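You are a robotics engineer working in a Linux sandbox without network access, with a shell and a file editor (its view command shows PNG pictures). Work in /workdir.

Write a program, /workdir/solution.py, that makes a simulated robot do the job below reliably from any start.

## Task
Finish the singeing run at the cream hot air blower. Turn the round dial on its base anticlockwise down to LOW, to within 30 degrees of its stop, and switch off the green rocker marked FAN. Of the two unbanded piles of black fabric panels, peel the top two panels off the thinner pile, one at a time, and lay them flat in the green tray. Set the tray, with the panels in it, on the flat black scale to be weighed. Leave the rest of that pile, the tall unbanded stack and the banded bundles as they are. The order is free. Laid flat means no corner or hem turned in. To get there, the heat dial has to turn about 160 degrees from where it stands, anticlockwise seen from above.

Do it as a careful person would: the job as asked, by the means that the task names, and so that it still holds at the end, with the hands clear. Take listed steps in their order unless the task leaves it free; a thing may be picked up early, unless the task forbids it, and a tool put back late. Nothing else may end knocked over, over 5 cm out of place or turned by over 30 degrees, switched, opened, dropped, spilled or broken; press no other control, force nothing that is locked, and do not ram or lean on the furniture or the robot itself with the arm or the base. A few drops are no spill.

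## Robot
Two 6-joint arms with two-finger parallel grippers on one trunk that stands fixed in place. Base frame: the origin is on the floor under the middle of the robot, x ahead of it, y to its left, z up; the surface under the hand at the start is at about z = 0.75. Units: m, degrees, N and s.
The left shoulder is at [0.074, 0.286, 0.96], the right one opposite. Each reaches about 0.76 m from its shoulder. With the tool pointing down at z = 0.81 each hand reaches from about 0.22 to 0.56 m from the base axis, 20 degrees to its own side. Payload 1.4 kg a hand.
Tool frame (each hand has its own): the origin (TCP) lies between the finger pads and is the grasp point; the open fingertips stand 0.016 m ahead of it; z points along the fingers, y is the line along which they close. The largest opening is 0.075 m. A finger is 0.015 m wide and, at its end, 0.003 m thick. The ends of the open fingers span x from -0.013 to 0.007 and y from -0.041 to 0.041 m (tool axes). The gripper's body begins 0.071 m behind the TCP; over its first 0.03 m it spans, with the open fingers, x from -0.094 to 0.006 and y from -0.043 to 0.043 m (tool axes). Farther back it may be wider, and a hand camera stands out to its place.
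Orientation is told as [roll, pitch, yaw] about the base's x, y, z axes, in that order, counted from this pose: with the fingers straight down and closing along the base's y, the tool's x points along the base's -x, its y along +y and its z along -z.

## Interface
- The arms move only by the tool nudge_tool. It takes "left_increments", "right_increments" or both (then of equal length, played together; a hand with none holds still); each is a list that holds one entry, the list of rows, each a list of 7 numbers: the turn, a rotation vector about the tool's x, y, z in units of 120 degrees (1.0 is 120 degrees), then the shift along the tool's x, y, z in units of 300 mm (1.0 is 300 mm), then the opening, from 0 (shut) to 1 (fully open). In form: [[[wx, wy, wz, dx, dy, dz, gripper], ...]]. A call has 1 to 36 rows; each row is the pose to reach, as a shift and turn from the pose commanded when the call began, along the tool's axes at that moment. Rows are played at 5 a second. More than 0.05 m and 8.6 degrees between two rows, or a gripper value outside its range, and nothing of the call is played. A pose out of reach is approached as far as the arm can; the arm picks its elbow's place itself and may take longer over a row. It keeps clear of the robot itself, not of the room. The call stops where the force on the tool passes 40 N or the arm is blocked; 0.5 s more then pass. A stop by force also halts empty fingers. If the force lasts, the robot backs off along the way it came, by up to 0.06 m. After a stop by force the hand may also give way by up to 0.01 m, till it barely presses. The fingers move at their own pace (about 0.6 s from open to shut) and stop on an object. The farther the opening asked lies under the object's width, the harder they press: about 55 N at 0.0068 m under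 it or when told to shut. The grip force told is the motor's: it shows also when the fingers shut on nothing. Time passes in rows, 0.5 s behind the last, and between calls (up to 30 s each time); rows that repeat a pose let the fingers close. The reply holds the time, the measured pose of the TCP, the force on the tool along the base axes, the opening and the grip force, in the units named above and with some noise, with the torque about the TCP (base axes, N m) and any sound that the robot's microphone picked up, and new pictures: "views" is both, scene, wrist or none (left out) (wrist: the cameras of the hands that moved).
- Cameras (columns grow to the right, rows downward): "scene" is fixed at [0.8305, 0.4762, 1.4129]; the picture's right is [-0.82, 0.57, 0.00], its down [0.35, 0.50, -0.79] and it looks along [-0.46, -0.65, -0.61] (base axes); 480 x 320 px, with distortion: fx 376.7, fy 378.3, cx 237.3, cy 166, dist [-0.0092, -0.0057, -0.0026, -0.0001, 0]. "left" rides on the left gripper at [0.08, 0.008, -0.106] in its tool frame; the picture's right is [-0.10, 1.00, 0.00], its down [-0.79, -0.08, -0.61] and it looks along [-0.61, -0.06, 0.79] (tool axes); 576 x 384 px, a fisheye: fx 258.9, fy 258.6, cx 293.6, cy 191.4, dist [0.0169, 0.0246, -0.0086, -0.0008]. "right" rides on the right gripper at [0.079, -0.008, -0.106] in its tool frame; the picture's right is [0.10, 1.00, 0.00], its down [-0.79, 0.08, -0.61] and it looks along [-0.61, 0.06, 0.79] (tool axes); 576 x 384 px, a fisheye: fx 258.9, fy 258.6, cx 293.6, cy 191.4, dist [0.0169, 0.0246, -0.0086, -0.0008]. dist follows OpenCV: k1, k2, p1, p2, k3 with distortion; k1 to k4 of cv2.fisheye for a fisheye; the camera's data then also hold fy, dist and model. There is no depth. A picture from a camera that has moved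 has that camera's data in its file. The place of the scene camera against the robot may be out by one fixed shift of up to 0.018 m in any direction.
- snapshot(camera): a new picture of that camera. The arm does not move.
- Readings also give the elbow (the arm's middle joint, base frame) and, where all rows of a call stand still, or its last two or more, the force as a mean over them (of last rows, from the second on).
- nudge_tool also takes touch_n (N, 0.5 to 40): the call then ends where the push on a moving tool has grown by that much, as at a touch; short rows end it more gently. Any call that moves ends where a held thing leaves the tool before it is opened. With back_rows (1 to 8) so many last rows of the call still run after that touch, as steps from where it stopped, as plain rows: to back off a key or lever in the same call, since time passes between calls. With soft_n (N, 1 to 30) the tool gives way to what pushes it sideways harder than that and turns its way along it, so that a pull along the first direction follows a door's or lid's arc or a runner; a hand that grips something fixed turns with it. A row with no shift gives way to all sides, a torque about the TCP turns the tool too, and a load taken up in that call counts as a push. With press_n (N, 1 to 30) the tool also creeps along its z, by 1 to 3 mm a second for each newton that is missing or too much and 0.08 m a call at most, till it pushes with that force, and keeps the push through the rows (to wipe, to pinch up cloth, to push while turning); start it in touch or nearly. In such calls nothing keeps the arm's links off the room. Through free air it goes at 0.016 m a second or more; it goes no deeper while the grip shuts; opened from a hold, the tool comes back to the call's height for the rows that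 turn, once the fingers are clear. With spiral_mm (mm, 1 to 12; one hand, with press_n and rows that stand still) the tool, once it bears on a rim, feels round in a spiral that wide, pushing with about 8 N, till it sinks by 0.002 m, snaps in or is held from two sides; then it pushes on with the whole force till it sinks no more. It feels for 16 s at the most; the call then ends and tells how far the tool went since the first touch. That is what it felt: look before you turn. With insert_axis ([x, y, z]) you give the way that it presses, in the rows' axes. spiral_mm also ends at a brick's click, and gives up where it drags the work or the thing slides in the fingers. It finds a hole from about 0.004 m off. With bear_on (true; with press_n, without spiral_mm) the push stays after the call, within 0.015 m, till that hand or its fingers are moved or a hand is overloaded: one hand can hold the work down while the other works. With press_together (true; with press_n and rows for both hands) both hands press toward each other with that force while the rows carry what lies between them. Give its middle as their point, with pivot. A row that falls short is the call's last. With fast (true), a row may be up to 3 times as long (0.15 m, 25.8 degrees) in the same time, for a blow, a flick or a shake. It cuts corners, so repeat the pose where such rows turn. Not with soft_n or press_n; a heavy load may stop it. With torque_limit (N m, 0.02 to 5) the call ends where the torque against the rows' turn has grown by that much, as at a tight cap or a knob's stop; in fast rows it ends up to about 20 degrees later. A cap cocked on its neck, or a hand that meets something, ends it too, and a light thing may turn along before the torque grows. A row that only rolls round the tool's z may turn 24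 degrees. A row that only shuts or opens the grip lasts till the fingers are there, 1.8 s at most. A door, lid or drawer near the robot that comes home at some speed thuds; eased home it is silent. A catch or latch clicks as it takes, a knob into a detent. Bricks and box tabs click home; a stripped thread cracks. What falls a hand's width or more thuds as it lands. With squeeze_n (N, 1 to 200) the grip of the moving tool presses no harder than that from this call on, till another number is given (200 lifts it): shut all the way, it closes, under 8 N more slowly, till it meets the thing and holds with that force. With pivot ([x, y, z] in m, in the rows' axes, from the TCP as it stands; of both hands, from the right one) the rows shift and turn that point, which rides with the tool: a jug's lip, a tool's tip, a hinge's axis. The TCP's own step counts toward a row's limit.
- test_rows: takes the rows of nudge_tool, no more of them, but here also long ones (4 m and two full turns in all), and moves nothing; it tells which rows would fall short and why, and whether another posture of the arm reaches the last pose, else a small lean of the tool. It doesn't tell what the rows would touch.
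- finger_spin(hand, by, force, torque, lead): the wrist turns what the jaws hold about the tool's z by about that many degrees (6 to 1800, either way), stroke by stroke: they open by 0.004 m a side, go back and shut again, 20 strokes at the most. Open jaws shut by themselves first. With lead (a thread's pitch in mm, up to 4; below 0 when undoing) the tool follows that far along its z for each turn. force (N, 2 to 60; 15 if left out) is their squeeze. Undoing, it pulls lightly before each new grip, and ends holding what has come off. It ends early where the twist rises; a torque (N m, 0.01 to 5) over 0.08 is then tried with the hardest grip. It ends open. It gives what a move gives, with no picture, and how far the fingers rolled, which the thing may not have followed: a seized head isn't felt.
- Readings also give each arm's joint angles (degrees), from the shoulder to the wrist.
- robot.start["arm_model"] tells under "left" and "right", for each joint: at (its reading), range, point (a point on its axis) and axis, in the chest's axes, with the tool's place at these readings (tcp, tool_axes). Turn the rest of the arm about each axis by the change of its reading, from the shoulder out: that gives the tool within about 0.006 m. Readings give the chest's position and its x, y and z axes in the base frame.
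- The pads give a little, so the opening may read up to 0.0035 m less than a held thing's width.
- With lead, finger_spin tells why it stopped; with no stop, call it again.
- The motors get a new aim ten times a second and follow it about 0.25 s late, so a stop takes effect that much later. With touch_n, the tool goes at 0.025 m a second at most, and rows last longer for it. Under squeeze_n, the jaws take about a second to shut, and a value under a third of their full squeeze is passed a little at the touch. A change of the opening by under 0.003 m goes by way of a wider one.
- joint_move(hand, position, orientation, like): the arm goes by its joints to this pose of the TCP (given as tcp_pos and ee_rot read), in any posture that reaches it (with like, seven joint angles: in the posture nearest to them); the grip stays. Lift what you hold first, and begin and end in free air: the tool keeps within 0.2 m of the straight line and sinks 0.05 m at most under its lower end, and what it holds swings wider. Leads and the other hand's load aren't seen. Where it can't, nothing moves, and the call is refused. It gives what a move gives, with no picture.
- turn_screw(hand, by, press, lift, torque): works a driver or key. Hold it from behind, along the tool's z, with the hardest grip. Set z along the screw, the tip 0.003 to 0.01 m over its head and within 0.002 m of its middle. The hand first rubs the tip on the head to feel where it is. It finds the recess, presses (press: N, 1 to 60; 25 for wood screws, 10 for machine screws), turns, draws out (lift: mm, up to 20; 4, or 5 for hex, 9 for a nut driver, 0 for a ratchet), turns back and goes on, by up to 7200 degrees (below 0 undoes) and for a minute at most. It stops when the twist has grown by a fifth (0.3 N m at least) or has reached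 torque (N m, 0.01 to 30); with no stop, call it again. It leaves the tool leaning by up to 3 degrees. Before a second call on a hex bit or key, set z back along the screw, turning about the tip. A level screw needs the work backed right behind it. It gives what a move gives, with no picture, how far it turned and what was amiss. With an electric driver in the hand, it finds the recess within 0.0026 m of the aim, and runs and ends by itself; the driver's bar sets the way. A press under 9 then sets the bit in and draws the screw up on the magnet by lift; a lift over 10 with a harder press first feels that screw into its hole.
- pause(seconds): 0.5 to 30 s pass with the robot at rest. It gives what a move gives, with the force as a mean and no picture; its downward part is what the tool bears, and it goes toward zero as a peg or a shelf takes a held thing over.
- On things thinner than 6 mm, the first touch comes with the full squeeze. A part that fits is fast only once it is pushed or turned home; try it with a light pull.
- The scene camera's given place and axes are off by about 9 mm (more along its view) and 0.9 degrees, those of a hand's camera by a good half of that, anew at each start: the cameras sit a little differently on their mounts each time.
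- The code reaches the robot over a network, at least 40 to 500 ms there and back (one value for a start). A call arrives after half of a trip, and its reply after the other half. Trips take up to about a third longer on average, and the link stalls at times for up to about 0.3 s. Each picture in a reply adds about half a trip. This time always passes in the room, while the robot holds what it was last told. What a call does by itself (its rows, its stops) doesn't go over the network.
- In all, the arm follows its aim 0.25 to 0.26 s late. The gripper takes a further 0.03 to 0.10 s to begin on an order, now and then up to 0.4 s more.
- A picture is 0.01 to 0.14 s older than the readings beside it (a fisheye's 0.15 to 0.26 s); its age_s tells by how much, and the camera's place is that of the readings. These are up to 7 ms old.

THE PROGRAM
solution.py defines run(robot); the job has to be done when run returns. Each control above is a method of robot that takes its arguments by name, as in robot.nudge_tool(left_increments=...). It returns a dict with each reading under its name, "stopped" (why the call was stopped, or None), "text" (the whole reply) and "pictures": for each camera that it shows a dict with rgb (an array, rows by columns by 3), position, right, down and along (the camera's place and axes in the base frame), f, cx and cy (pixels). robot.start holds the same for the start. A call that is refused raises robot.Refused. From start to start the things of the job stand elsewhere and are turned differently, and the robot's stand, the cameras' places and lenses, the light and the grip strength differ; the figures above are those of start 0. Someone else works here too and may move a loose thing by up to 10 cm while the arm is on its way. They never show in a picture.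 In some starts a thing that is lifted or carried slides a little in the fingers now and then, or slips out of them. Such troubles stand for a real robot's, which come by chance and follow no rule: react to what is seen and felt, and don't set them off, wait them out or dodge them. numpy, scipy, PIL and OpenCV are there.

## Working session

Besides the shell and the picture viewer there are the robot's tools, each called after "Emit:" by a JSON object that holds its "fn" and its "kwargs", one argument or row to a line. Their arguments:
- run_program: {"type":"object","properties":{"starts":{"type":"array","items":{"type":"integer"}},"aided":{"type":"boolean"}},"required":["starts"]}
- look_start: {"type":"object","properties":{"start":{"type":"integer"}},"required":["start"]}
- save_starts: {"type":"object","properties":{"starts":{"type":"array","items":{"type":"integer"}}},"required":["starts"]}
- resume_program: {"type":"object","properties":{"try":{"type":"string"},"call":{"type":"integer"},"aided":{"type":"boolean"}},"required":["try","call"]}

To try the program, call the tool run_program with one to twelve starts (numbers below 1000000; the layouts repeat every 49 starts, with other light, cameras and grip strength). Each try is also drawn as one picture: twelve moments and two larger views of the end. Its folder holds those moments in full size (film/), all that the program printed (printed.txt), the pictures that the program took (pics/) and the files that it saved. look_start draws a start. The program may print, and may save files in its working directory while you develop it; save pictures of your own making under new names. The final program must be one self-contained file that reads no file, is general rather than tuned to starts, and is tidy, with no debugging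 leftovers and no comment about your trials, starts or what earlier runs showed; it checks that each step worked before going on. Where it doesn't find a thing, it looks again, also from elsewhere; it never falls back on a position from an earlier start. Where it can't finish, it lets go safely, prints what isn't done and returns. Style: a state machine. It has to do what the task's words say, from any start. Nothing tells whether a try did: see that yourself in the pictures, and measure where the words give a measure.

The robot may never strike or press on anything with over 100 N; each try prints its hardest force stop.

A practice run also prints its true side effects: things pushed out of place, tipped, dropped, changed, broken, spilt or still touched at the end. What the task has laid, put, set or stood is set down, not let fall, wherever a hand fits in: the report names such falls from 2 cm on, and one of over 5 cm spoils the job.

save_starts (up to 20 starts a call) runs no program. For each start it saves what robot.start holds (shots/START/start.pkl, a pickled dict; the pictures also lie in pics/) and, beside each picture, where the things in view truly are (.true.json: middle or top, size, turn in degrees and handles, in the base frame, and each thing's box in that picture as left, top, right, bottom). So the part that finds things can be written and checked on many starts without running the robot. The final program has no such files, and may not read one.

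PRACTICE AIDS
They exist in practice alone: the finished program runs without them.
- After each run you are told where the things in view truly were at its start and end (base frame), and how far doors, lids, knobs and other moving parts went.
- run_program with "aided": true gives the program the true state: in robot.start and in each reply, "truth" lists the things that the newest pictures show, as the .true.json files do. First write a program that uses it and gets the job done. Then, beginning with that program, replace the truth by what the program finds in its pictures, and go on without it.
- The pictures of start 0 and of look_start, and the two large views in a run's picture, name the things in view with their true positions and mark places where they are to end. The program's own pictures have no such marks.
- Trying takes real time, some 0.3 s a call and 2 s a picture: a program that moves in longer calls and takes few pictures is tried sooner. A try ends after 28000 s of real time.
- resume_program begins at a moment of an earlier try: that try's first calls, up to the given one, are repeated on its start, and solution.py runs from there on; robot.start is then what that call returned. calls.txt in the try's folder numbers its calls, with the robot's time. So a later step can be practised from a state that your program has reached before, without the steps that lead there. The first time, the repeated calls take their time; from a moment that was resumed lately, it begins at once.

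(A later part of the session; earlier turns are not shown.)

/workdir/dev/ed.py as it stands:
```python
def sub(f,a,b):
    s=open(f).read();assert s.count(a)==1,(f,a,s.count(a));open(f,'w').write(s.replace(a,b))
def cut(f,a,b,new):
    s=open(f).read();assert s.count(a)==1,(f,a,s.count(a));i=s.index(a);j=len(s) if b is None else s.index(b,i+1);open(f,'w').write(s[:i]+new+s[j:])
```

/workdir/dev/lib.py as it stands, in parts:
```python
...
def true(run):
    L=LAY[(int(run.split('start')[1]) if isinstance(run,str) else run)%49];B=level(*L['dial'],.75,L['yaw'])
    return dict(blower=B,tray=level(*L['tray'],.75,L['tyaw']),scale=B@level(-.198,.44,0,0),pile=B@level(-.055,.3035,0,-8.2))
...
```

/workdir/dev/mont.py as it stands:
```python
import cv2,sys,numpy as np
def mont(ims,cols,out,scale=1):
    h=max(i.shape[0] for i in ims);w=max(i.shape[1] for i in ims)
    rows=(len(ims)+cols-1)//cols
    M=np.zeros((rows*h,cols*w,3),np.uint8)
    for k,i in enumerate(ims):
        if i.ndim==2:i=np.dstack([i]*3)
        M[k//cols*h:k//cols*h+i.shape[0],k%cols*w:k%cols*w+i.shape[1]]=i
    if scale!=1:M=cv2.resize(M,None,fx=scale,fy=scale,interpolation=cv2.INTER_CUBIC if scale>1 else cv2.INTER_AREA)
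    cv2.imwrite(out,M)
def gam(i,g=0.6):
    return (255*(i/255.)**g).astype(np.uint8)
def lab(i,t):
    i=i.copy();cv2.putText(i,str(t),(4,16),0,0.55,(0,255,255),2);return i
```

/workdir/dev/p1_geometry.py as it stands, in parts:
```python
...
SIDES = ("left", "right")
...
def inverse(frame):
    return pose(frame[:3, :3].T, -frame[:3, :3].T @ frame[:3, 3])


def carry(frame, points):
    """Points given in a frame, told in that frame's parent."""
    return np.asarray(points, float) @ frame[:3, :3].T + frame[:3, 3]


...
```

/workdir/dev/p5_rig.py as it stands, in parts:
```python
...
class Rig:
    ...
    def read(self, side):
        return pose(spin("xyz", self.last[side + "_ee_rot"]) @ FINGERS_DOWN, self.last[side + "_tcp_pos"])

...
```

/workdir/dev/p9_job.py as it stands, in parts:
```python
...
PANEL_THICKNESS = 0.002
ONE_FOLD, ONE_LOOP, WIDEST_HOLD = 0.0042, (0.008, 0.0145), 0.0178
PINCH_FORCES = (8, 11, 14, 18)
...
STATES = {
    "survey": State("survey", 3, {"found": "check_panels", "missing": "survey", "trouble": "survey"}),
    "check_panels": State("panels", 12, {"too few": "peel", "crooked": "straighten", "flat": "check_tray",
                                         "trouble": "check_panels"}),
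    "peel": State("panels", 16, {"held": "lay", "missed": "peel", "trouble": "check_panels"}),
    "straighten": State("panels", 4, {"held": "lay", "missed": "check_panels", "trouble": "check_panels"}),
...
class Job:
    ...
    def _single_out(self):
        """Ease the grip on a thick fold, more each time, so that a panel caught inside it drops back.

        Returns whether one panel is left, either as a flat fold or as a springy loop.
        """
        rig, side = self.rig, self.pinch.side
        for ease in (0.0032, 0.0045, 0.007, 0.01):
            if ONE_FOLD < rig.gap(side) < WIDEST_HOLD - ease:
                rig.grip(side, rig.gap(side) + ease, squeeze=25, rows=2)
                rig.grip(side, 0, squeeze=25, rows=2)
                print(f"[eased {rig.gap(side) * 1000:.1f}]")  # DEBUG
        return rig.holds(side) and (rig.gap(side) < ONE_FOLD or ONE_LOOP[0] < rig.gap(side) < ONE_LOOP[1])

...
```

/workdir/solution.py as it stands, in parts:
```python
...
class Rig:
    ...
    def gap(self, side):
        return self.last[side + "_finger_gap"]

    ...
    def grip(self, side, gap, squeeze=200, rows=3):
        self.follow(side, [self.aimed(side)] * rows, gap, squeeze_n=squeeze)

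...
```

Emit:
{"fn": "run_program", "kwargs": {
  "starts": [196,197,215,223,224,228,235,211,212,213,216,217],
  "aided": true
}}

```text
start 196: the program ran to its end; ended at 499 s after 256 calls; force stops 0; side effects: none; picture: runs/035_start196/film.png
truly, at the start (base frame, m): heat dial middle [0.618, -0.29, 0.797], turned to 60.0 degrees (shut -110.0, open 110.0); black quarter panel middle [0.649, 0.002, 0.767], its own corners [[0.569, 0.055, 0.767], [0.557, -0.028, 0.767], [0.728, -0.049, 0.767], [0.709, 0.016, 0.767]], 100% lying open; done tray top [0.4, -0.248, 0.754], turned -4.0 degrees; black quarter panel middle [0.652, 0.001, 0.765], its own corners [[0.568, 0.046, 0.765], [0.564, -0.038, 0.765], [0.737, -0.042, 0.765], [0.711, 0.021, 0.765]], 100% lying open; green tray middle [0.4, -0.248, 0.785], turned -4.0 degrees; kitchen scale pan top [0.438, 0.15, 0.768], turned -90.0 degrees; fan switch middle [0.712, -0.266, 0.788], turned to 12.0 degrees (shut -12.0, open 12.0); kitchen scale middle [0.42, 0.15, 0.759], turned -90.0 degrees; kitchen scale tare button middle [0.334, 0.095, 0.769], slid to -0.0 (shut 0.0, open 0.002); white rubber band middle [0.605, 0.273, 0.786]; banded black panel middle [0.649, 0.267, 0.821], its own corners [[0.563, 0.306, 0.821], [0.57, 0.222, 0.824], [0.736, 0.231, 0.821], [0.706, 0.291, 0.821]], 100% lying open; banded black panel middle [0.65, 0.265, 0.819], its own corners [[0.563, 0.305, 0.819], [0.564, 0.221, 0.819], [0.737, 0.227, 0.819], [0.707, 0.288, 0.819]], 100% lying open; banded black panel middle [0.65, 0.265, 0.817], its own corners [[0.562, 0.304, 0.817], [0.564, 0.22, 0.817], [0.737, 0.227, 0.817], [0.707, 0.288, 0.817]], 100% lying open; banded black panel middle [0.65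, 0.264, 0.816], its own corners [[0.563, 0.304, 0.815], [0.564, 0.22, 0.815], [0.737, 0.226, 0.815], [0.707, 0.287, 0.815]], 100% lying open; banded black panel middle [0.65, 0.264, 0.814], its own corners [[0.563, 0.304, 0.813], [0.563, 0.221, 0.813], [0.736, 0.226, 0.814], [0.707, 0.288, 0.814]], 100% lying open; banded black panel middle [0.65, 0.265, 0.812], its own corners [[0.563, 0.304, 0.812], [0.564, 0.22, 0.812], [0.737, 0.228, 0.812], [0.707, 0.289, 0.812]], 100% lying open
truly, at the end (base frame, m): heat dial middle [0.618, -0.29, 0.797], turned to -106.0 degrees (shut -110.0, open 110.0); black quarter panel middle [0.443, 0.161, 0.774], its own corners [[0.411, 0.072, 0.773], [0.494, 0.08, 0.773], [0.472, 0.251, 0.773], [0.414, 0.215, 0.773]], 100% lying open; done tray top [0.449, 0.156, 0.772], turned 91.0 degrees; black quarter panel middle [0.437, 0.151, 0.776], its own corners [[0.42, 0.058, 0.779], [0.501, 0.079, 0.774], [0.451, 0.245, 0.775], [0.4, 0.2, 0.775]], 100% lying open; green tray middle [0.449, 0.156, 0.803], turned 91.0 degrees; kitchen scale pan top [0.438, 0.15, 0.768], turned -90.0 degrees; fan switch middle [0.711, -0.266, 0.788], turned to -12.0 degrees (shut -12.0, open 12.0)
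truly, parts that move: heat dial turns from -110 (shut) to 110 (open) degrees: 60 at the start, -106 to 60 on the way, -106 at the end; fan switch turns from -12 (shut) to 12 (open) degrees: 12 at the start, -12 to 12 on the way, -12 at the end; kitchen scale tare button slides from 0 (shut) to 2 (open) mm: -0 at the start, -0 to -0 on the way, -0 at the end; blower head turns from -12 (shut) to 20 (open) degrees: 0.1 at the start, 0.1 to 0.1 on the way, 0.1 at the end; heater switch turns from -12 (shut) to 12 (open) degrees: -12 at the start, -12 to -12 on the way, -12 at the end

start 197: the program ran to its end; ended at 414 s after 223 calls; force stops 0; side effects: none; picture: runs/035_start197/film.png
truly, at the start (base frame, m): heat dial middle [0.618, -0.24, 0.797], turned to 60.0 degrees (shut -110.0, open 110.0); black quarter panel middle [0.649, 0.052, 0.767], its own corners [[0.569, 0.105, 0.767], [0.557, 0.022, 0.767], [0.728, 0.001, 0.767], [0.709, 0.066, 0.767]], 100% lying open; done tray top [0.395, -0.081, 0.754], turned 62.0 degrees; black quarter panel middle [0.652, 0.051, 0.765], its own corners [[0.568, 0.096, 0.765], [0.564, 0.012, 0.765], [0.737, 0.008, 0.765], [0.711, 0.071, 0.765]], 100% lying open; green tray middle [0.395, -0.081, 0.785], turned 62.0 degrees; kitchen scale pan top [0.438, 0.2, 0.768], turned -90.0 degrees; fan switch middle [0.712, -0.216, 0.788], turned to 12.0 degrees (shut -12.0, open 12.0); kitchen scale tare button middle [0.334, 0.145, 0.769], slid to -0.0 (shut 0.0, open 0.002); kitchen scale middle [0.42, 0.2, 0.759], turned -90.0 degrees; bag of panels middle [0.456, -0.779, 0.785]; empty plastic bag middle [0.265, -0.7, 0.636], its own corners [[0.243, -0.638, 0.563], [0.244, -0.764, 0.563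], [0.289, -0.766, 0.563], [0.294, -0.633, 0.564]], 24% lying open
truly, at the end (base frame, m): heat dial middle [0.618, -0.24, 0.797], turned to -105.3 degrees (shut -110.0, open 110.0); black quarter panel middle [0.436, 0.187, 0.773], its own corners [[0.488, 0.266, 0.773], [0.405, 0.278, 0.773], [0.385, 0.107, 0.773], [0.45, 0.127, 0.773]], 100% lying open; done tray top [0.449, 0.199, 0.772], turned 90.0 degrees; black quarter panel middle [0.444, 0.194, 0.776], its own corners [[0.483, 0.279, 0.775], [0.4, 0.278, 0.774], [0.41, 0.106, 0.775], [0.469, 0.138, 0.775]], 100% lying open; green tray middle [0.449, 0.199, 0.803], turned 90.0 degrees; kitchen scale pan top [0.438, 0.2, 0.768], turned -90.0 degrees; fan switch middle [0.711, -0.216, 0.788], turned to -12.0 degrees (shut -12.0, open 12.0)
truly, parts that move: heat dial turns from -110 (shut) to 110 (open) degrees: 60 at the start, -105.3 to 60 on the way, -105.3 at the end; fan switch turns from -12 (shut) to 12 (open) degrees: 12 at the start, -12 to 12 on the way, -12 at the end; kitchen scale tare button slides from 0 (shut) to 2 (open) mm: -0 at the start, -0 to -0 on the way, -0 at the end; blower head turns from -12 (shut) to 20 (open) degrees: 0.1 at the start, 0.1 to 0.1 on the way, 0.1 at the end; heater switch turns from -12 (shut) to 12 (open) degrees: -12 at the start, -12 to -12 on the way, -12 at the end

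start 215: the program ran to its end; ended at 457 s after 262 calls; force stops 0; side effects: none; picture: runs/035_start215/film.png
truly, at the start (base frame, m): heat dial middle [0.618, -0.24, 0.797], turned to 60.0 degrees (shut -110.0, open 110.0); black quarter panel middle [0.649, 0.052, 0.767], its own corners [[0.569, 0.105, 0.767], [0.557, 0.022, 0.767], [0.728, 0.001, 0.767], [0.709, 0.066, 0.767]], 100% lying open; done tray top [0.435, -0.21, 0.754], turned -93.0 degrees; black quarter panel middle [0.652, 0.051, 0.765], its own corners [[0.568, 0.096, 0.765], [0.564, 0.012, 0.765], [0.737, 0.008, 0.765], [0.711, 0.071, 0.765]], 100% lying open; green tray middle [0.435, -0.21, 0.785], turned -93.0 degrees; kitchen scale pan top [0.438, 0.2, 0.768], turned -90.0 degrees; fan switch middle [0.712, -0.216, 0.788], turned to 12.0 degrees (shut -12.0, open 12.0); kitchen scale tare button middle [0.334, 0.145, 0.769], slid to -0.0 (shut 0.0, open 0.002); kitchen scale middle [0.42, 0.2, 0.759], turned -90.0 degrees; bag of panels middle [0.456, -0.779, 0.785]; empty plastic bag middle [0.265, -0.7, 0.636], its own corners [[0.243, -0.638, 0.563], [0.244, -0.764, 0.563], [0.289, -0.766, 0.563], [0.294, -0.633, 0.564]], 24% lying open
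truly, at the end (base frame, m): heat dial middle [0.618, -0.24, 0.797], turned to -104.0 degrees (shut -110.0, open 110.0); black quarter panel middle [0.441, 0.199, 0.773], its own corners [[0.491, 0.279, 0.773], [0.408, 0.29, 0.773], [0.392, 0.118, 0.773], [0.457, 0.139, 0.773]], 100% lying open; done tray top [0.446, 0.197, 0.772], turned -90.0 degrees; black quarter panel middle [0.46, 0.2, 0.776], its own corners [[0.479, 0.291, 0.777], [0.4, 0.275, 0.776], [0.44, 0.108, 0.774], [0.494, 0.149, 0.774]], 100% lying open; green tray middle [0.446, 0.197, 0.803], turned -90.0 degrees; kitchen scale pan top [0.438, 0.2, 0.768], turned -90.0 degrees; fan switch middle [0.711, -0.216, 0.788], turned to -12.0 degrees (shut -12.0, open 12.0)
truly, parts that move: heat dial turns from -110 (shut) to 110 (open) degrees: 60 at the start, -104 to 60 on the way, -104 at the end; fan switch turns from -12 (shut) to 12 (open) degrees: 12 at the start, -12 to 12 on the way, -12 at the end; kitchen scale tare button slides from 0 (shut) to 2 (open) mm: -0 at the start, -0 to -0 on the way, -0 at the end; blower head turns from -12 (shut) to 20 (open) degrees: 0.1 at the start, 0.1 to 0.1 on the way, 0.1 at the end; heater switch turns from -12 (shut) to 12 (open) degrees: -12 at the start, -12 to -12 on the way, -12 at the end

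start 223: the program ran to its end; ended at 468 s after 242 calls; force stops 0; side effects: none; picture: runs/035_start223/film.png
truly, at the start (base frame, m): heat dial middle [0.618, -0.24, 0.797], turned to 60.0 degrees (shut -110.0, open 110.0); black quarter panel middle [0.649, 0.052, 0.767], its own corners [[0.569, 0.105, 0.767], [0.557, 0.022, 0.767], [0.728, 0.001, 0.767], [0.709, 0.066, 0.767]], 100% lying open; done tray top [0.386, -0.148, 0.754], turned -88.0 degrees; black quarter panel middle [0.652, 0.051, 0.765], its own corners [[0.568, 0.096, 0.765], [0.564, 0.012, 0.765], [0.737, 0.008, 0.765], [0.711, 0.071, 0.765]], 100% lying open; green tray middle [0.386, -0.148, 0.785], turned -88.0 degrees; kitchen scale pan top [0.438, 0.2, 0.768], turned -90.0 degrees; fan switch middle [0.712, -0.216, 0.788], turned to 12.0 degrees (shut -12.0, open 12.0); kitchen scale tare button middle [0.334, 0.145, 0.769], slid to -0.0 (shut 0.0, open 0.002); kitchen scale middle [0.42, 0.2, 0.759], turned -90.0 degrees
truly, at the end (base frame, m): heat dial middle [0.618, -0.24, 0.797], turned to -104.4 degrees (shut -110.0, open 110.0); black quarter panel middle [0.433, 0.196, 0.773], its own corners [[0.457, 0.288, 0.773], [0.375, 0.272, 0.773], [0.41, 0.104, 0.773], [0.466, 0.144, 0.773]], 100% lying open; done tray top [0.442, 0.195, 0.772], turned -90.0 degrees; black quarter panel middle [0.446, 0.204, 0.775], its own corners [[0.472, 0.294, 0.775], [0.39, 0.282, 0.774], [0.421, 0.114, 0.775], [0.478, 0.151, 0.775]], 100% lying open; green tray middle [0.442, 0.195, 0.803], turned -90.0 degrees; kitchen scale pan top [0.438, 0.2, 0.768], turned -90.0 degrees; fan switch middle [0.711, -0.216, 0.788], turned to -12.0 degrees (shut -12.0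, open 12.0)
truly, parts that move: heat dial turns from -110 (shut) to 110 (open) degrees: 60 at the start, -104.4 to 60 on the way, -104.4 at the end; fan switch turns from -12 (shut) to 12 (open) degrees: 12 at the start, -12 to 12 on the way, -12 at the end; kitchen scale tare button slides from 0 (shut) to 2 (open) mm: -0 at the start, -0 to -0 on the way, -0 at the end; blower head turns from -12 (shut) to 20 (open) degrees: 0.1 at the start, 0.1 to 0.1 on the way, 0.1 at the end; heater switch turns from -12 (shut) to 12 (open) degrees: -12 at the start, -12 to -12 on the way, -12 at the end

start 224: the program ran to its end; ended at 509 s after 248 calls; force stops 0; side effects: none; picture: runs/035_start224/film.png
truly, at the start (base frame, m): heat dial middle [0.618, -0.24, 0.797], turned to 60.0 degrees (shut -110.0, open 110.0); black quarter panel middle [0.649, 0.052, 0.767], its own corners [[0.569, 0.105, 0.767], [0.557, 0.022, 0.767], [0.728, 0.001, 0.767], [0.709, 0.066, 0.767]], 100% lying open; done tray top [0.414, -0.147, 0.754], turned -88.0 degrees; black quarter panel middle [0.652, 0.051, 0.765], its own corners [[0.568, 0.096, 0.765], [0.564, 0.012, 0.765], [0.737, 0.008, 0.765], [0.711, 0.071, 0.765]], 100% lying open; green tray middle [0.414, -0.147, 0.785], turned -88.0 degrees; kitchen scale pan top [0.438, 0.2, 0.768], turned -90.0 degrees; fan switch middle [0.712, -0.216, 0.788], turned to 12.0 degrees (shut -12.0, open 12.0); kitchen scale tare button middle [0.334, 0.145, 0.769], slid to -0.0 (shut 0.0, open 0.002); kitchen scale middle [0.42, 0.2, 0.759], turned -90.0 degrees
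truly, at the end (base frame, m): heat dial middle [0.618, -0.24, 0.797], turned to -104.4 degrees (shut -110.0, open 110.0); black quarter panel middle [0.446, 0.193, 0.774], its own corners [[0.492, 0.275, 0.773], [0.409, 0.282, 0.773], [0.4, 0.11, 0.773], [0.464, 0.134, 0.773]], 100% lying open; done tray top [0.448, 0.197, 0.772], turned -90.0 degrees; black quarter panel middle [0.457, 0.201, 0.776], its own corners [[0.494, 0.287, 0.774], [0.411, 0.286, 0.774], [0.422, 0.114, 0.775], [0.483, 0.145, 0.775]], 100% lying open; green tray middle [0.448, 0.197, 0.803], turned -90.0 degrees; kitchen scale pan top [0.438, 0.2, 0.768], turned -90.0 degrees; fan switch middle [0.711, -0.216, 0.788], turned to -12.0 degrees (shut -12.0, open 12.0)
truly, parts that move: heat dial turns from -110 (shut) to 110 (open) degrees: 60 at the start, -104.4 to 60 on the way, -104.4 at the end; fan switch turns from -12 (shut) to 12 (open) degrees: 12 at the start, -12 to 12 on the way, -12 at the end; kitchen scale tare button slides from 0 (shut) to 2 (open) mm: -0 at the start, -0 to -0 on the way, -0 at the end; blower head turns from -12 (shut) to 20 (open) degrees: 0.1 at the start, 0.1 to 0.1 on the way, 0.1 at the end; heater switch turns from -12 (shut) to 12 (open) degrees: -12 at the start, -12 to -12 on the way, -12 at the end

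start 228: the program ran to its end; ended at 478 s after 251 calls; force stops 0; side effects: none; picture: runs/035_start228/film.png
truly, at the start (base frame, m): heat dial middle [0.618, -0.29, 0.797], turned to 60.0 degrees (shut -110.0, open 110.0); black quarter panel middle [0.649, 0.002, 0.767], its own corners [[0.569, 0.055, 0.767], [0.557, -0.028, 0.767], [0.728, -0.049, 0.767], [0.709, 0.016, 0.767]], 100% lying open; done tray top [0.382, -0.236, 0.754], turned 104.0 degrees; black quarter panel middle [0.652, 0.001, 0.765], its own corners [[0.568, 0.046, 0.765], [0.564, -0.038, 0.765], [0.737, -0.042, 0.765], [0.711, 0.021, 0.765]], 100% lying open; green tray middle [0.382, -0.236, 0.785], turned 104.0 degrees; kitchen scale pan top [0.438, 0.15, 0.768], turned -90.0 degrees; fan switch middle [0.712, -0.266, 0.788], turned to 12.0 degrees (shut -12.0, open 12.0); kitchen scale tare button middle [0.334, 0.095, 0.769], slid to -0.0 (shut 0.0, open 0.002); kitchen scale middle [0.42, 0.15, 0.759], turned -90.0 degrees; hot air blower middle [0.683, -0.368, 0.91], turned -90.0 degrees; banded black bundle middle [0.65, 0.147, 0.788], turned -90.0 degrees
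truly, at the end (base frame, m): heat dial middle [0.618, -0.29, 0.797], turned to -95.2 degrees (shut -110.0, open 110.0); black quarter panel middle [0.456, 0.142, 0.773], its own corners [[0.491, 0.23, 0.773], [0.408, 0.224, 0.773], [0.422, 0.054, 0.773], [0.482, 0.085, 0.773]], 100% lying open; done tray top [0.448, 0.147, 0.772], turned 90.0 degrees; black quarter panel middle [0.457, 0.14, 0.776], its own corners [[0.48, 0.23, 0.777], [0.399, 0.216, 0.773], [0.437, 0.047, 0.775], [0.492, 0.089, 0.775]], 100% lying open; green tray middle [0.448, 0.147, 0.803], turned 90.0 degrees; kitchen scale pan top [0.438, 0.15, 0.768], turned -90.0 degrees; fan switch middle [0.711, -0.266, 0.788], turned to -12.0 degrees (shut -12.0, open 12.0)
truly, parts that move: heat dial turns from -110 (shut) to 110 (open) degrees: 60 at the start, -95.2 to 60 on the way, -95.2 at the end; fan switch turns from -12 (shut) to 12 (open) degrees: 12 at the start, -12 to 12 on the way, -12 at the end; kitchen scale tare button slides from 0 (shut) to 2 (open) mm: -0 at the start, -0 to -0 on the way, -0 at the end; blower head turns from -12 (shut) to 20 (open) degrees: 0.1 at the start, 0.1 to 0.1 on the way, 0.1 at the end; heater switch turns from -12 (shut) to 12 (open) degrees: -12 at the start, -12 to -12 on the way, -12 at the end

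start 235: the program ran to its end; ended at 398 s after 223 calls; force stops 0; side effects: none; picture: runs/035_start235/film.png
truly, at the start (base frame, m): heat dial middle [0.618, -0.24, 0.797], turned to 60.0 degrees (shut -110.0, open 110.0); black quarter panel middle [0.649, 0.052, 0.767], its own corners [[0.569, 0.105, 0.767], [0.557, 0.022, 0.767], [0.728, 0.001, 0.767], [0.709, 0.066, 0.767]], 100% lying open; done tray top [0.409, -0.047, 0.754], turned -103.0 degrees; black quarter panel middle [0.652, 0.051, 0.765], its own corners [[0.568, 0.096, 0.765], [0.564, 0.012, 0.765], [0.737, 0.008, 0.765], [0.711, 0.071, 0.765]], 100% lying open; green tray middle [0.409, -0.047, 0.785], turned -103.0 degrees; kitchen scale pan top [0.438, 0.2, 0.768], turned -90.0 degrees; fan switch middle [0.712, -0.216, 0.788], turned to 12.0 degrees (shut -12.0, open 12.0); kitchen scale tare button middle [0.334, 0.145, 0.769], slid to -0.0 (shut 0.0, open 0.002); kitchen scale middle [0.42, 0.2, 0.759], turned -90.0 degrees
truly, at the end (base frame, m): heat dial middle [0.618, -0.24, 0.797], turned to -103.7 degrees (shut -110.0, open 110.0); black quarter panel middle [0.438, 0.196, 0.773], its own corners [[0.461, 0.288, 0.774], [0.38, 0.272, 0.773], [0.418, 0.104, 0.773], [0.472, 0.145, 0.773]], 100% lying open; done tray top [0.444, 0.198, 0.772], turned -90.0 degrees; black quarter panel middle [0.449, 0.203, 0.776], its own corners [[0.467, 0.294, 0.777], [0.386, 0.276, 0.778], [0.431, 0.111, 0.775], [0.484, 0.153, 0.775]], 100% lying open; green tray middle [0.444, 0.198, 0.803], turned -90.0 degrees; kitchen scale pan top [0.438, 0.2, 0.768], turned -90.0 degrees; fan switch middle [0.711, -0.216, 0.788], turned to -12.0 degrees (shut -12.0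, open 12.0)
truly, parts that move: heat dial turns from -110 (shut) to 110 (open) degrees: 60 at the start, -103.7 to 60 on the way, -103.7 at the end; fan switch turns from -12 (shut) to 12 (open) degrees: 12 at the start, -12 to 12 on the way, -12 at the end; kitchen scale tare button slides from 0 (shut) to 2 (open) mm: -0 at the start, -0 to -0 on the way, -0 at the end; blower head turns from -12 (shut) to 20 (open) degrees: 0.1 at the start, 0.1 to 0.1 on the way, 0.1 at the end; heater switch turns from -12 (shut) to 12 (open) degrees: -12 at the start, -12 to -12 on the way, -12 at the end

start 211: the program ran to its end; ended at 336 s after 216 calls; force stops 0; side effects: none; picture: runs/035_start211/film.png
truly, at the start (base frame, m): heat dial middle [0.303, -0.571, 0.797], turned to 60.0 degrees (shut -110.0, open 110.0); black quarter panel middle [0.531, -0.386, 0.767], its own corners [[0.512, -0.293, 0.767], [0.445, -0.343, 0.767], [0.551, -0.479, 0.767], [0.583, -0.419, 0.767]], 100% lying open; done tray top [0.316, -0.279, 0.754], turned -26.0 degrees; black quarter panel middle [0.533, -0.39, 0.765], its own corners [[0.505, -0.298, 0.765], [0.443, -0.355, 0.765], [0.562, -0.48, 0.765], [0.588, -0.417, 0.765]], 100% lying open; green tray middle [0.316, -0.279, 0.785], turned -26.0 degrees; kitchen scale pan top [0.486, -0.133, 0.768], turned -135.0 degrees; fan switch middle [0.386, -0.621, 0.788], turned to 12.0 degrees (shut -12.0, open 12.0); kitchen scale tare button middle [0.374, -0.098, 0.769], slid to -0.0 (shut 0.0, open 0.002); black collar panel middle [0.469, -0.515, 0.814], its own corners [[0.45, -0.416, 0.813], [0.376, -0.474, 0.813], [0.466, -0.593, 0.814], [0.54, -0.533, 0.814]], 100% lying open; black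 collar panel middle [0.469, -0.514, 0.81], its own corners [[0.443, -0.417, 0.81], [0.374, -0.481, 0.81], [0.471, -0.593, 0.81], [0.542, -0.528, 0.81]], 100% lying open; black collar panel middle [0.468, -0.514, 0.799], its own corners [[0.448, -0.415, 0.799], [0.375, -0.474, 0.799], [0.466, -0.592, 0.799], [0.54, -0.532, 0.799]], 100% lying open; black collar panel middle [0.47, -0.515, 0.812], its own corners [[0.444, -0.418, 0.812], [0.375, -0.482, 0.812], [0.474, -0.593, 0.812], [0.543, -0.528, 0.812]], 100% lying open; black collar panel middle [0.47, -0.515, 0.808], its own corners [[0.451, -0.416, 0.808], [0.377, -0.475, 0.808], [0.468, -0.593, 0.808], [0.542, -0.533, 0.808]], 100% lying open; black collar panel middle [0.469, -0.516, 0.805], its own corners [[0.446, -0.418, 0.804], [0.375, -0.479, 0.804], [0.47, -0.594, 0.805], [0.542, -0.532, 0.805]], 100% lying open; black collar panel middle [0.469, -0.514, 0.797], its own corners [[0.444, -0.417, 0.797], [0.375, -0.48, 0.797], [0.472, -0.592, 0.797], [0.542, -0.528, 0.797]], 100% lying open; black collar panel middle [0.47, -0.515, 0.803], its own corners [[0.446, -0.418, 0.803], [0.376, -0.48, 0.803], [0.472, -0.593, 0.803], [0.543, -0.53, 0.803]], 100% lying open
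truly, at the end (base frame, m): heat dial middle [0.303, -0.571, 0.797], turned to -101.7 degrees (shut -110.0, open 110.0); black quarter panel middle [0.499, -0.134, 0.774], its own corners [[0.417, -0.182, 0.774], [0.487, -0.227, 0.773], [0.58, -0.086, 0.773], [0.512, -0.074, 0.773]], 100% lying open; done tray top [0.497, -0.138, 0.772], turned 45.0 degrees; black quarter panel middle [0.495, -0.133, 0.776], its own corners [[0.414, -0.182, 0.776], [0.485, -0.226, 0.775], [0.575, -0.085, 0.775], [0.508, -0.073, 0.775]], 100% lying open; green tray middle [0.497, -0.138, 0.803], turned 45.0 degrees; kitchen scale pan top [0.486, -0.133, 0.768], turned -135.0 degrees; fan switch middle [0.386, -0.62, 0.788], turned to -12.0 degrees (shut -12.0, open 12.0)
truly, parts that move: heat dial turns from -110 (shut) to 110 (open) degrees: 60 at the start, -101.7 to 60 on the way, -101.7 at the end; fan switch turns from -12 (shut) to 12 (open) degrees: 12 at the start, -12 to 12 on the way, -12 at the end; kitchen scale tare button slides from 0 (shut) to 2 (open) mm: -0 at the start, -0 to -0 on the way, -0 at the end; blower head turns from -12 (shut) to 20 (open) degrees: 0.1 at the start, 0.1 to 0.9 on the way, 0.9 at the end; heater switch turns from -12 (shut) to 12 (open) degrees: -12 at the start, -12 to -12 on the way, -12 at the end

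start 212: the program ran to its end; ended at 408 s after 248 calls; force stops 0; side effects: none; picture: runs/035_start212/film.png
truly, at the start (base frame, m): heat dial middle [0.568, -0.19, 0.797], turned to 60.0 degrees (shut -110.0, open 110.0); black quarter panel middle [0.599, 0.102, 0.767], its own corners [[0.519, 0.155, 0.767], [0.507, 0.072, 0.767], [0.678, 0.051, 0.767], [0.659, 0.116, 0.767]], 100% lying open; done tray top [0.355, -0.111, 0.754], turned 62.0 degrees; black quarter panel middle [0.602, 0.101, 0.765], its own corners [[0.518, 0.146, 0.765], [0.514, 0.062, 0.765], [0.687, 0.058, 0.765], [0.661, 0.121, 0.765]], 100% lying open; green tray middle [0.355, -0.111, 0.785], turned 62.0 degrees; kitchen scale pan top [0.388, 0.25, 0.768], turned -90.0 degrees; fan switch middle [0.662, -0.166, 0.788], turned to 12.0 degrees (shut -12.0, open 12.0); kitchen scale tare button middle [0.284, 0.195, 0.769], slid to -0.0 (shut 0.0, open 0.002); kitchen scale middle [0.37, 0.25, 0.759], turned -90.0 degrees; bag of panels middle [0.406, -0.729, 0.785]; rubber band middle [0.512, -0.657, 0.751]; empty plastic bag middle [0.215, -0.65, 0.636], its own corners [[0.193, -0.588, 0.563], [0.194, -0.714, 0.563], [0.239, -0.716, 0.563], [0.244, -0.583, 0.564]], 24% lying open; black quarter panel middle [0.6, 0.1, 0.762], its own corners [[0.517, 0.148, 0.762], [0.51, 0.064, 0.762], [0.683, 0.054, 0.762], [0.659, 0.118, 0.762]], 100% lying open; black quarter panel middle [0.6, 0.1, 0.758], its own corners [[0.518, 0.149, 0.758], [0.51, 0.065, 0.758], [0.683, 0.053, 0.758], [0.66, 0.118, 0.758]], 100% lying open; black quarter panel middle [0.602, 0.101, 0.756], its own corners [[0.521, 0.151, 0.756], [0.511, 0.068, 0.756], [0.684, 0.052, 0.756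], [0.662, 0.117, 0.756]], 100% lying open; black quarter panel middle [0.602, 0.1, 0.755], its own corners [[0.52, 0.149, 0.754], [0.512, 0.066, 0.755], [0.684, 0.053, 0.754], [0.662, 0.117, 0.755]], 100% lying open
truly, at the end (base frame, m): heat dial middle [0.568, -0.19, 0.797], turned to -105.3 degrees (shut -110.0, open 110.0); black quarter panel middle [0.401, 0.245, 0.774], its own corners [[0.437, 0.331, 0.773], [0.353, 0.328, 0.773], [0.367, 0.157, 0.773], [0.427, 0.189, 0.773]], 100% lying open; done tray top [0.397, 0.245, 0.772], turned 90.0 degrees; black quarter panel middle [0.401, 0.249, 0.776], its own corners [[0.434, 0.337, 0.776], [0.351, 0.33, 0.775], [0.368, 0.161, 0.775], [0.428, 0.193, 0.775]], 100% lying open; green tray middle [0.397, 0.245, 0.803], turned 90.0 degrees; kitchen scale pan top [0.388, 0.25, 0.768], turned -90.0 degrees; fan switch middle [0.661, -0.166, 0.788], turned to -12.0 degrees (shut -12.0, open 12.0)
truly, parts that move: heat dial turns from -110 (shut) to 110 (open) degrees: 60 at the start, -105.3 to 60 on the way, -105.3 at the end; fan switch turns from -12 (shut) to 12 (open) degrees: 12 at the start, -12 to 12 on the way, -12 at the end; kitchen scale tare button slides from 0 (shut) to 2 (open) mm: -0 at the start, -0 to -0 on the way, -0 at the end; blower head turns from -12 (shut) to 20 (open) degrees: 0.1 at the start, 0.1 to 0.1 on the way, 0.1 at the end; heater switch turns from -12 (shut) to 12 (open) degrees: -12 at the start, -12 to -12 on the way, -12 at the end

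start 213: the program ran to its end; ended at 401 s after 259 calls; force stops 0; side effects: none; picture: runs/035_start213/film.png
truly, at the start (base frame, m): heat dial middle [0.568, -0.14, 0.797], turned to 60.0 degrees (shut -110.0, open 110.0); black quarter panel middle [0.599, 0.152, 0.767], its own corners [[0.519, 0.205, 0.767], [0.507, 0.122, 0.767], [0.678, 0.101, 0.767], [0.659, 0.166, 0.767]], 100% lying open; done tray top [0.354, -0.012, 0.754], turned 100.0 degrees; black quarter panel middle [0.602, 0.151, 0.765], its own corners [[0.518, 0.196, 0.765], [0.514, 0.112, 0.765], [0.687, 0.108, 0.765], [0.661, 0.171, 0.765]], 100% lying open; green tray middle [0.354, -0.012, 0.785], turned 100.0 degrees; kitchen scale pan top [0.388, 0.3, 0.768], turned -90.0 degrees; fan switch middle [0.663, -0.116, 0.788], turned to 12.0 degrees (shut -12.0, open 12.0); kitchen scale tare button middle [0.284, 0.245, 0.769], slid to -0.0 (shut 0.0, open 0.002); kitchen scale middle [0.37, 0.3, 0.759], turned -90.0 degrees; bag of panels middle [0.406, -0.679, 0.785]; rubber band middle [0.512, -0.607, 0.751]; black quarter panel middle [0.6, 0.15, 0.762], its own corners [[0.517, 0.198, 0.762], [0.51, 0.114, 0.762], [0.683, 0.104, 0.762], [0.659, 0.168, 0.762]], 100% lying open; black quarter panel middle [0.6, 0.15, 0.758], its own corners [[0.518, 0.199, 0.758], [0.51, 0.115, 0.758], [0.683, 0.104, 0.758], [0.66, 0.168, 0.758]], 100% lying open; black quarter panel middle [0.602, 0.151, 0.756], its own corners [[0.521, 0.201, 0.756], [0.511, 0.118, 0.756], [0.684, 0.102, 0.756], [0.662, 0.167, 0.756]], 100% lying open; black quarter panel middle [0.602, 0.15, 0.755], its own corners [[0.52, 0.199, 0.754], [0.512, 0.116, 0.755], [0.684, 0.103, 0.754],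 [0.662, 0.167, 0.755]], 100% lying open; black quarter panel middle [0.6, 0.15, 0.751], its own corners [[0.519, 0.2, 0.751], [0.509, 0.117, 0.751], [0.682, 0.101, 0.751], [0.66, 0.165, 0.751]], 100% lying open
truly, at the end (base frame, m): heat dial middle [0.568, -0.14, 0.797], turned to -102.7 degrees (shut -110.0, open 110.0); black quarter panel middle [0.395, 0.29, 0.774], its own corners [[0.433, 0.373, 0.774], [0.353, 0.376, 0.774], [0.355, 0.204, 0.773], [0.417, 0.232, 0.773]], 100% lying open; done tray top [0.396, 0.293, 0.772], turned 90.0 degrees; black quarter panel middle [0.404, 0.299, 0.776], its own corners [[0.422, 0.388, 0.781], [0.345, 0.371, 0.776], [0.385, 0.207, 0.775], [0.439, 0.249, 0.775]], 100% lying open; green tray middle [0.396, 0.293, 0.803], turned 90.0 degrees; kitchen scale pan top [0.388, 0.3, 0.768], turned -90.0 degrees; fan switch middle [0.661, -0.116, 0.788], turned to -12.0 degrees (shut -12.0, open 12.0)
truly, parts that move: heat dial turns from -110 (shut) to 110 (open) degrees: 60 at the start, -102.7 to 60 on the way, -102.7 at the end; fan switch turns from -12 (shut) to 12 (open) degrees: 12 at the start, -12 to 12 on the way, -12 at the end; kitchen scale tare button slides from 0 (shut) to 2 (open) mm: -0 at the start, -0 to -0 on the way, -0 at the end; blower head turns from -12 (shut) to 20 (open) degrees: 0.1 at the start, 0.1 to 0.1 on the way, 0.1 at the end; heater switch turns from -12 (shut) to 12 (open) degrees: -12 at the start, -12 to -12 on the way, -12 at the end

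start 216: the program ran to its end; ended at 466 s after 241 calls; force stops 0; side effects: none; picture: runs/035_start216/film.png
truly, at the start (base frame, m): heat dial middle [0.568, -0.29, 0.797], turned to 60.0 degrees (shut -110.0, open 110.0); black quarter panel middle [0.599, 0.002, 0.767], its own corners [[0.519, 0.055, 0.767], [0.507, -0.028, 0.767], [0.678, -0.049, 0.767], [0.659, 0.016, 0.767]], 100% lying open; done tray top [0.361, -0.16, 0.754], turned 80.0 degrees; black quarter panel middle [0.602, 0.001, 0.765], its own corners [[0.518, 0.046, 0.765], [0.514, -0.038, 0.765], [0.687, -0.042, 0.765], [0.661, 0.021, 0.765]], 100% lying open; green tray middle [0.361, -0.16, 0.785], turned 80.0 degrees; kitchen scale pan top [0.388, 0.15, 0.768], turned -90.0 degrees; fan switch middle [0.662, -0.266, 0.788], turned to 12.0 degrees (shut -12.0, open 12.0); kitchen scale middle [0.37, 0.15, 0.759], turned -90.0 degrees; kitchen scale tare button middle [0.284, 0.095, 0.769], slid to -0.0 (shut 0.0, open 0.002); white rubber band middle [0.555, 0.273, 0.786]; banded black panel middle [0.599, 0.267, 0.821], its own corners [[0.513, 0.306, 0.821], [0.52, 0.222, 0.824], [0.686, 0.231, 0.821], [0.656, 0.292, 0.821]], 100% lying open; banded black panel middle [0.6, 0.265, 0.819], its own corners [[0.513, 0.305, 0.819], [0.514, 0.221, 0.819], [0.687, 0.227, 0.819], [0.657, 0.288, 0.819]], 100% lying open; banded black panel middle [0.6, 0.265, 0.817], its own corners [[0.512, 0.304, 0.817], [0.514, 0.22, 0.817], [0.687, 0.227, 0.817], [0.657, 0.288, 0.817]], 100% lying open; banded black panel middle [0.6, 0.264, 0.816], its own corners [[0.513, 0.304, 0.815], [0.514, 0.22, 0.815], [0.687, 0.226, 0.815], [0.657, 0.287, 0.815]], 100% lying open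; banded black panel middle [0.6, 0.264, 0.814], its own corners [[0.513, 0.305, 0.813], [0.513, 0.221, 0.813], [0.686, 0.226, 0.814], [0.657, 0.288, 0.814]], 100% lying open; banded black panel middle [0.6, 0.265, 0.812], its own corners [[0.513, 0.304, 0.812], [0.514, 0.22, 0.812], [0.687, 0.228, 0.812], [0.657, 0.289, 0.812]], 100% lying open
truly, at the end (base frame, m): heat dial middle [0.568, -0.29, 0.797], turned to -108.4 degrees (shut -110.0, open 110.0); black quarter panel middle [0.402, 0.139, 0.773], its own corners [[0.436, 0.226, 0.774], [0.352, 0.221, 0.773], [0.372, 0.05, 0.773], [0.431, 0.084, 0.773]], 100% lying open; done tray top [0.395, 0.145, 0.772], turned 90.0 degrees; black quarter panel middle [0.377, 0.148, 0.775], its own corners [[0.382, 0.056, 0.775], [0.456, 0.095, 0.774], [0.37, 0.241, 0.776], [0.33, 0.186, 0.773]], 100% lying open; green tray middle [0.395, 0.145, 0.803], turned 90.0 degrees; kitchen scale pan top [0.388, 0.15, 0.768], turned -90.0 degrees; fan switch middle [0.661, -0.266, 0.788], turned to -12.0 degrees (shut -12.0, open 12.0)
truly, parts that move: heat dial turns from -110 (shut) to 110 (open) degrees: 60 at the start, -108.4 to 60 on the way, -108.4 at the end; fan switch turns from -12 (shut) to 12 (open) degrees: 12 at the start, -12 to 12 on the way, -12 at the end; kitchen scale tare button slides from 0 (shut) to 2 (open) mm: -0 at the start, -0 to -0 on the way, -0 at the end; blower head turns from -12 (shut) to 20 (open) degrees: 0.1 at the start, 0.1 to 1.2 on the way, 1.2 at the end; heater switch turns from -12 (shut) to 12 (open) degrees: -12 at the start, -12 to -12 on the way, -12 at the end

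start 217: the program ran to its end; ended at 409 s after 229 calls; force stops 0; side effects: none; picture: runs/035_start217/film.png
truly, at the start (base frame, m): heat dial middle [0.568, -0.24, 0.797], turned to 60.0 degrees (shut -110.0, open 110.0); black quarter panel middle [0.599, 0.052, 0.767], its own corners [[0.519, 0.105, 0.767], [0.507, 0.022, 0.767], [0.678, 0.001, 0.767], [0.659, 0.066, 0.767]], 100% lying open; done tray top [0.363, -0.198, 0.754], turned 85.0 degrees; black quarter panel middle [0.602, 0.051, 0.765], its own corners [[0.518, 0.096, 0.765], [0.514, 0.012, 0.765], [0.687, 0.008, 0.765], [0.661, 0.071, 0.765]], 100% lying open; green tray middle [0.363, -0.198, 0.785], turned 85.0 degrees; kitchen scale pan top [0.388, 0.2, 0.768], turned -90.0 degrees; fan switch middle [0.662, -0.216, 0.788], turned to 12.0 degrees (shut -12.0, open 12.0); kitchen scale tare button middle [0.284, 0.145, 0.769], slid to -0.0 (shut 0.0, open 0.002); kitchen scale middle [0.37, 0.2, 0.759], turned -90.0 degrees; bag of panels middle [0.406, -0.779, 0.785]; black quarter panel middle [0.6, 0.05, 0.762], its own corners [[0.517, 0.098, 0.762], [0.51, 0.014, 0.762], [0.683, 0.004, 0.762], [0.659, 0.068, 0.762]], 100% lying open; banded black bundle middle [0.6, 0.197, 0.788], turned -90.0 degrees; black quarter panel middle [0.6, 0.05, 0.758], its own corners [[0.518, 0.099, 0.758], [0.51, 0.015, 0.758], [0.683, 0.003, 0.758], [0.66, 0.068, 0.758]], 100% lying open; black quarter panel middle [0.602, 0.05, 0.76], its own corners [[0.521, 0.101, 0.76], [0.511, 0.018, 0.76], [0.683, 0.001, 0.76], [0.662, 0.065, 0.76]], 100% lying open; black quarter panel middle [0.602, 0.051, 0.756], its own corners [[0.521, 0.101, 0.756], [0.511, 0.018, 0.756], [0.684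, 0.002, 0.756], [0.662, 0.067, 0.756]], 100% lying open; black quarter panel middle [0.602, 0.05, 0.755], its own corners [[0.52, 0.099, 0.754], [0.512, 0.016, 0.755], [0.684, 0.003, 0.754], [0.662, 0.067, 0.755]], 100% lying open
truly, at the end (base frame, m): heat dial middle [0.568, -0.24, 0.797], turned to -102.9 degrees (shut -110.0, open 110.0); black quarter panel middle [0.389, 0.192, 0.773], its own corners [[0.42, 0.282, 0.773], [0.337, 0.273, 0.773], [0.36, 0.102, 0.773], [0.419, 0.138, 0.773]], 100% lying open; done tray top [0.394, 0.194, 0.772], turned 91.0 degrees; black quarter panel middle [0.397, 0.193, 0.776], its own corners [[0.428, 0.283, 0.774], [0.345, 0.274, 0.775], [0.369, 0.104, 0.775], [0.427, 0.139, 0.775]], 100% lying open; green tray middle [0.394, 0.194, 0.803], turned 91.0 degrees; kitchen scale pan top [0.388, 0.2, 0.768], turned -90.0 degrees; fan switch middle [0.661, -0.216, 0.788], turned to -12.0 degrees (shut -12.0, open 12.0)
truly, parts that move: heat dial turns from -110 (shut) to 110 (open) degrees: 60 at the start, -102.9 to 60 on the way, -102.9 at the end; fan switch turns from -12 (shut) to 12 (open) degrees: 12 at the start, -12 to 12 on the way, -12 at the end; kitchen scale tare button slides from 0 (shut) to 2 (open) mm: -0 at the start, -0 to -0 on the way, -0 at the end; blower head turns from -12 (shut) to 20 (open) degrees: 0.1 at the start, 0.1 to 0.9 on the way, 0.9 at the end; heater switch turns from -12 (shut) to 12 (open) degrees: -12 at the start, -12 to -12 on the way, -12 at the end
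```

```bash
cd /workdir/dev; cat > digest.py <<'E'
from lib import *
import re
for run in sorted(os.path.basename(r) for a in sys.argv[1:] for r in glob.glob('/workdir/runs/'+a)):
    t=open(f'/workdir/runs/{run}/out.txt').read();L=pickle.load(open(f'/workdir/runs/{run}/log.pkl','rb'))
    pin=''.join((' '+a) if a else '>'+b for a,b in re.findall(r'\[w\d+ F-?\d+ g([-\d.]+)\]|\[eased ([-\d.]+)\]',t))
    B=true(run)['blower'];rest=None
    for n,kw,r in L:
        P=[x for x in r.get('truth') or [] if x['name']=='black quarter panel' and x['centre'][2]<.7645 and np.linalg.norm(carry(inverse(B),x['centre'])[:2]-(.032,.29))<.1]
        if P and r.get('time_s',0)>200:rest=max(np.linalg.norm(carry(inverse(B),x['centre'])[:2]-(.032,.29)) for x in P)
    F=max(np.linalg.norm(r[s+'_force']) for n,kw,r in L for s in SIDES if s+'_force' in r)
    print(run[9:],'pin',pin,'| mis',*re.findall(r'in tray \d (\S+)',t)[1:],'| slide',max(map(int,re.findall(r'^\[(\d+)\]$',t,re.M)),default='-'),'| dial',*re.findall(r'dial (-?\d+)\]',t),'| press',t.count('>> press_fan'),len(re.findall(r'^\[.*\] \[.*\]$',t,re.M)),'| rest',rest and round(rest*1000),'F',round(F),*re.findall(r'(?:Trouble|Not done).{0,60}|missed|moved|crooked',t))
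E
python3 digest.py '035*'
```

```text
196 pin  12.2>3.2 11.8>10.6>3.3 | mis 0.0 0.02 | slide 4 | dial 170 5 | press 1 8 | rest 4 F 17
197 pin  10.0>9.5>3.1 2.9 | mis 0.0 0.02 | slide 0 | dial 170 5 | press 1 8 | rest 8 F 13
211 pin  12.7>12.7>3.3 13.0>12.3>3.2 | mis 0.0 0.0 | slide 8 | dial 169 7 | press 1 8 | rest 4 F 11
212 pin  12.5>12.8>3.0 12.9>12.9>13.1 | mis 0.0 0.0 | slide 0 | dial 170 4 | press 1 9 | rest 1 F 15
213 pin  12.3>12.3>0.0 12.0>11.6>11.3 3.1 | mis 0.01 0.03 | slide 0 | dial 170 7 | press 1 8 | rest 1 F 14 missed
215 pin  12.9>12.6>12.5 12.7>0.2 3.2 | mis 0.0 0.01 | slide 0 | dial 170 6 | press 1 7 | rest 2 F 18 missed
216 pin  10.0>9.6>3.2 3.0 | mis 0.0 0.0 | slide 0 | dial 171 2 | press 1 8 | rest 2 F 15
217 pin  2.9 12.7>12.6>12.9 | mis 0.0 0.01 | slide 0 | dial 170 8 | press 1 5 | rest 2 F 19
223 pin  2.8 12.4>12.0>12.5 | mis 0.01 0.02 | slide 0 | dial 171 6 | press 1 10 | rest 2 F 17
224 pin  12.6>12.6>12.8 3.3 | mis 0.0 0.0 | slide 0 | dial 170 6 | press 1 9 | rest 5 F 15
228 pin  11.8>12.5>11.9 10.2>3.0 | mis 0.0 0.0 | slide 0 | dial 169 15 | press 1 8 | rest 7 F 15
235 pin  4.1 3.0 | mis 0.0 0.08 | slide 0 | dial 170 6 | press 1 8 | rest 6 F 14
```

```bash
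cd /workdir/dev; python3 - <<'E'
from ed import *
sub('p9_job.py','''        for ease in (0.0032, 0.0045, 0.007, 0.01):
            if ONE_FOLD < rig.gap(side) < WIDEST_HOLD - ease:
                rig.grip(side, rig.gap(side) + ease, squeeze=25, rows=2)''','''        for ease in (0.0042, 0.0065, 0.01):
            if ONE_FOLD < rig.gap(side) < ONE_LOOP[1]:
                rig.grip(side, min(rig.gap(side) + ease, LOOSEST_HOLD), squeeze=25, rows=2)''')
sub('p9_job.py','ONE_FOLD, ONE_LOOP, WIDEST_HOLD = 0.0042, (0.008, 0.0145), 0.0178','ONE_FOLD, ONE_LOOP, LOOSEST_HOLD = 0.0042, (0.008, 0.0138), 0.0172')
E
cat > p0_doc.txt <<'E'
"""Finish the singeing run at the hot air blower.

A state machine (STATES and Job, at the end of this file) surveys the table, peels two
panels off the thin pile into the tray, carries the tray onto the scale, turns the heat
dial down to LOW and switches the fan off. Each step is checked in new pictures and is
repeated if it did not work.

The survey calibrates both arms and hand cameras from their own pictures, so that all
later poses are true ones. Things are found by matching drawings of their top faces.
"""
E
cat > final.sh <<'E'
cd /workdir/dev; cat p0_doc.txt p[1-9]_*.py | grep -v '# DEBUG' > ../solution.py; python3 -m pyflakes ../solution.py; python3 -c "import ast;ast.parse(open('/workdir/solution.py').read())"
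E
bash final.sh; wc ../solution.py; awk 'length>120' ../solution.py; python3 - <<'E'
import re,ast
s=open('/workdir/solution.py').read();t=ast.parse(s);names=set()
for n in ast.walk(t):
    if isinstance(n,(ast.FunctionDef,ast.ClassDef)):names.add(n.name)
    if isinstance(n,ast.Name) and isinstance(n.ctx,ast.Store):names.add(n.id)
    if isinstance(n,ast.Attribute) and isinstance(n.ctx,ast.Store):names.add(n.attr)
print([n for n in names if len(re.findall(r'\b'+n+r'\b',s))<2])
E
```

```text
 1522  8855 74377 ../solution.py
    for side, turn, lean, roll in itertools.product(handicaps, range(-90, 91, 30), range(-15, 56, 10), range(-90, 91, 45)):
        options += [(cost + 400 * farther, side, pose(axes, point - axes @ ((distance + farther) * CLEAR_SIGHT + HAND_CAMERA)))
            stayed, best = refine(views, drawing, last, turns=range(-3, 4), shift=0.01), search_near(views, drawing, last)
        tools = [leaned(side, shifted(tool, shift)) for shift in (ahead + CARRY_HEIGHT * UP, ahead + 0.1 * UP, 0.04 * UP, 0)]
            if bench.room(side, tools, TRAY_GAP, without=("tray",)) > 0.012 and bench.room(side, tools[:2], TRAY_GAP) > 0.008:
['at_height']
python3.13: No module named pyflakes
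```

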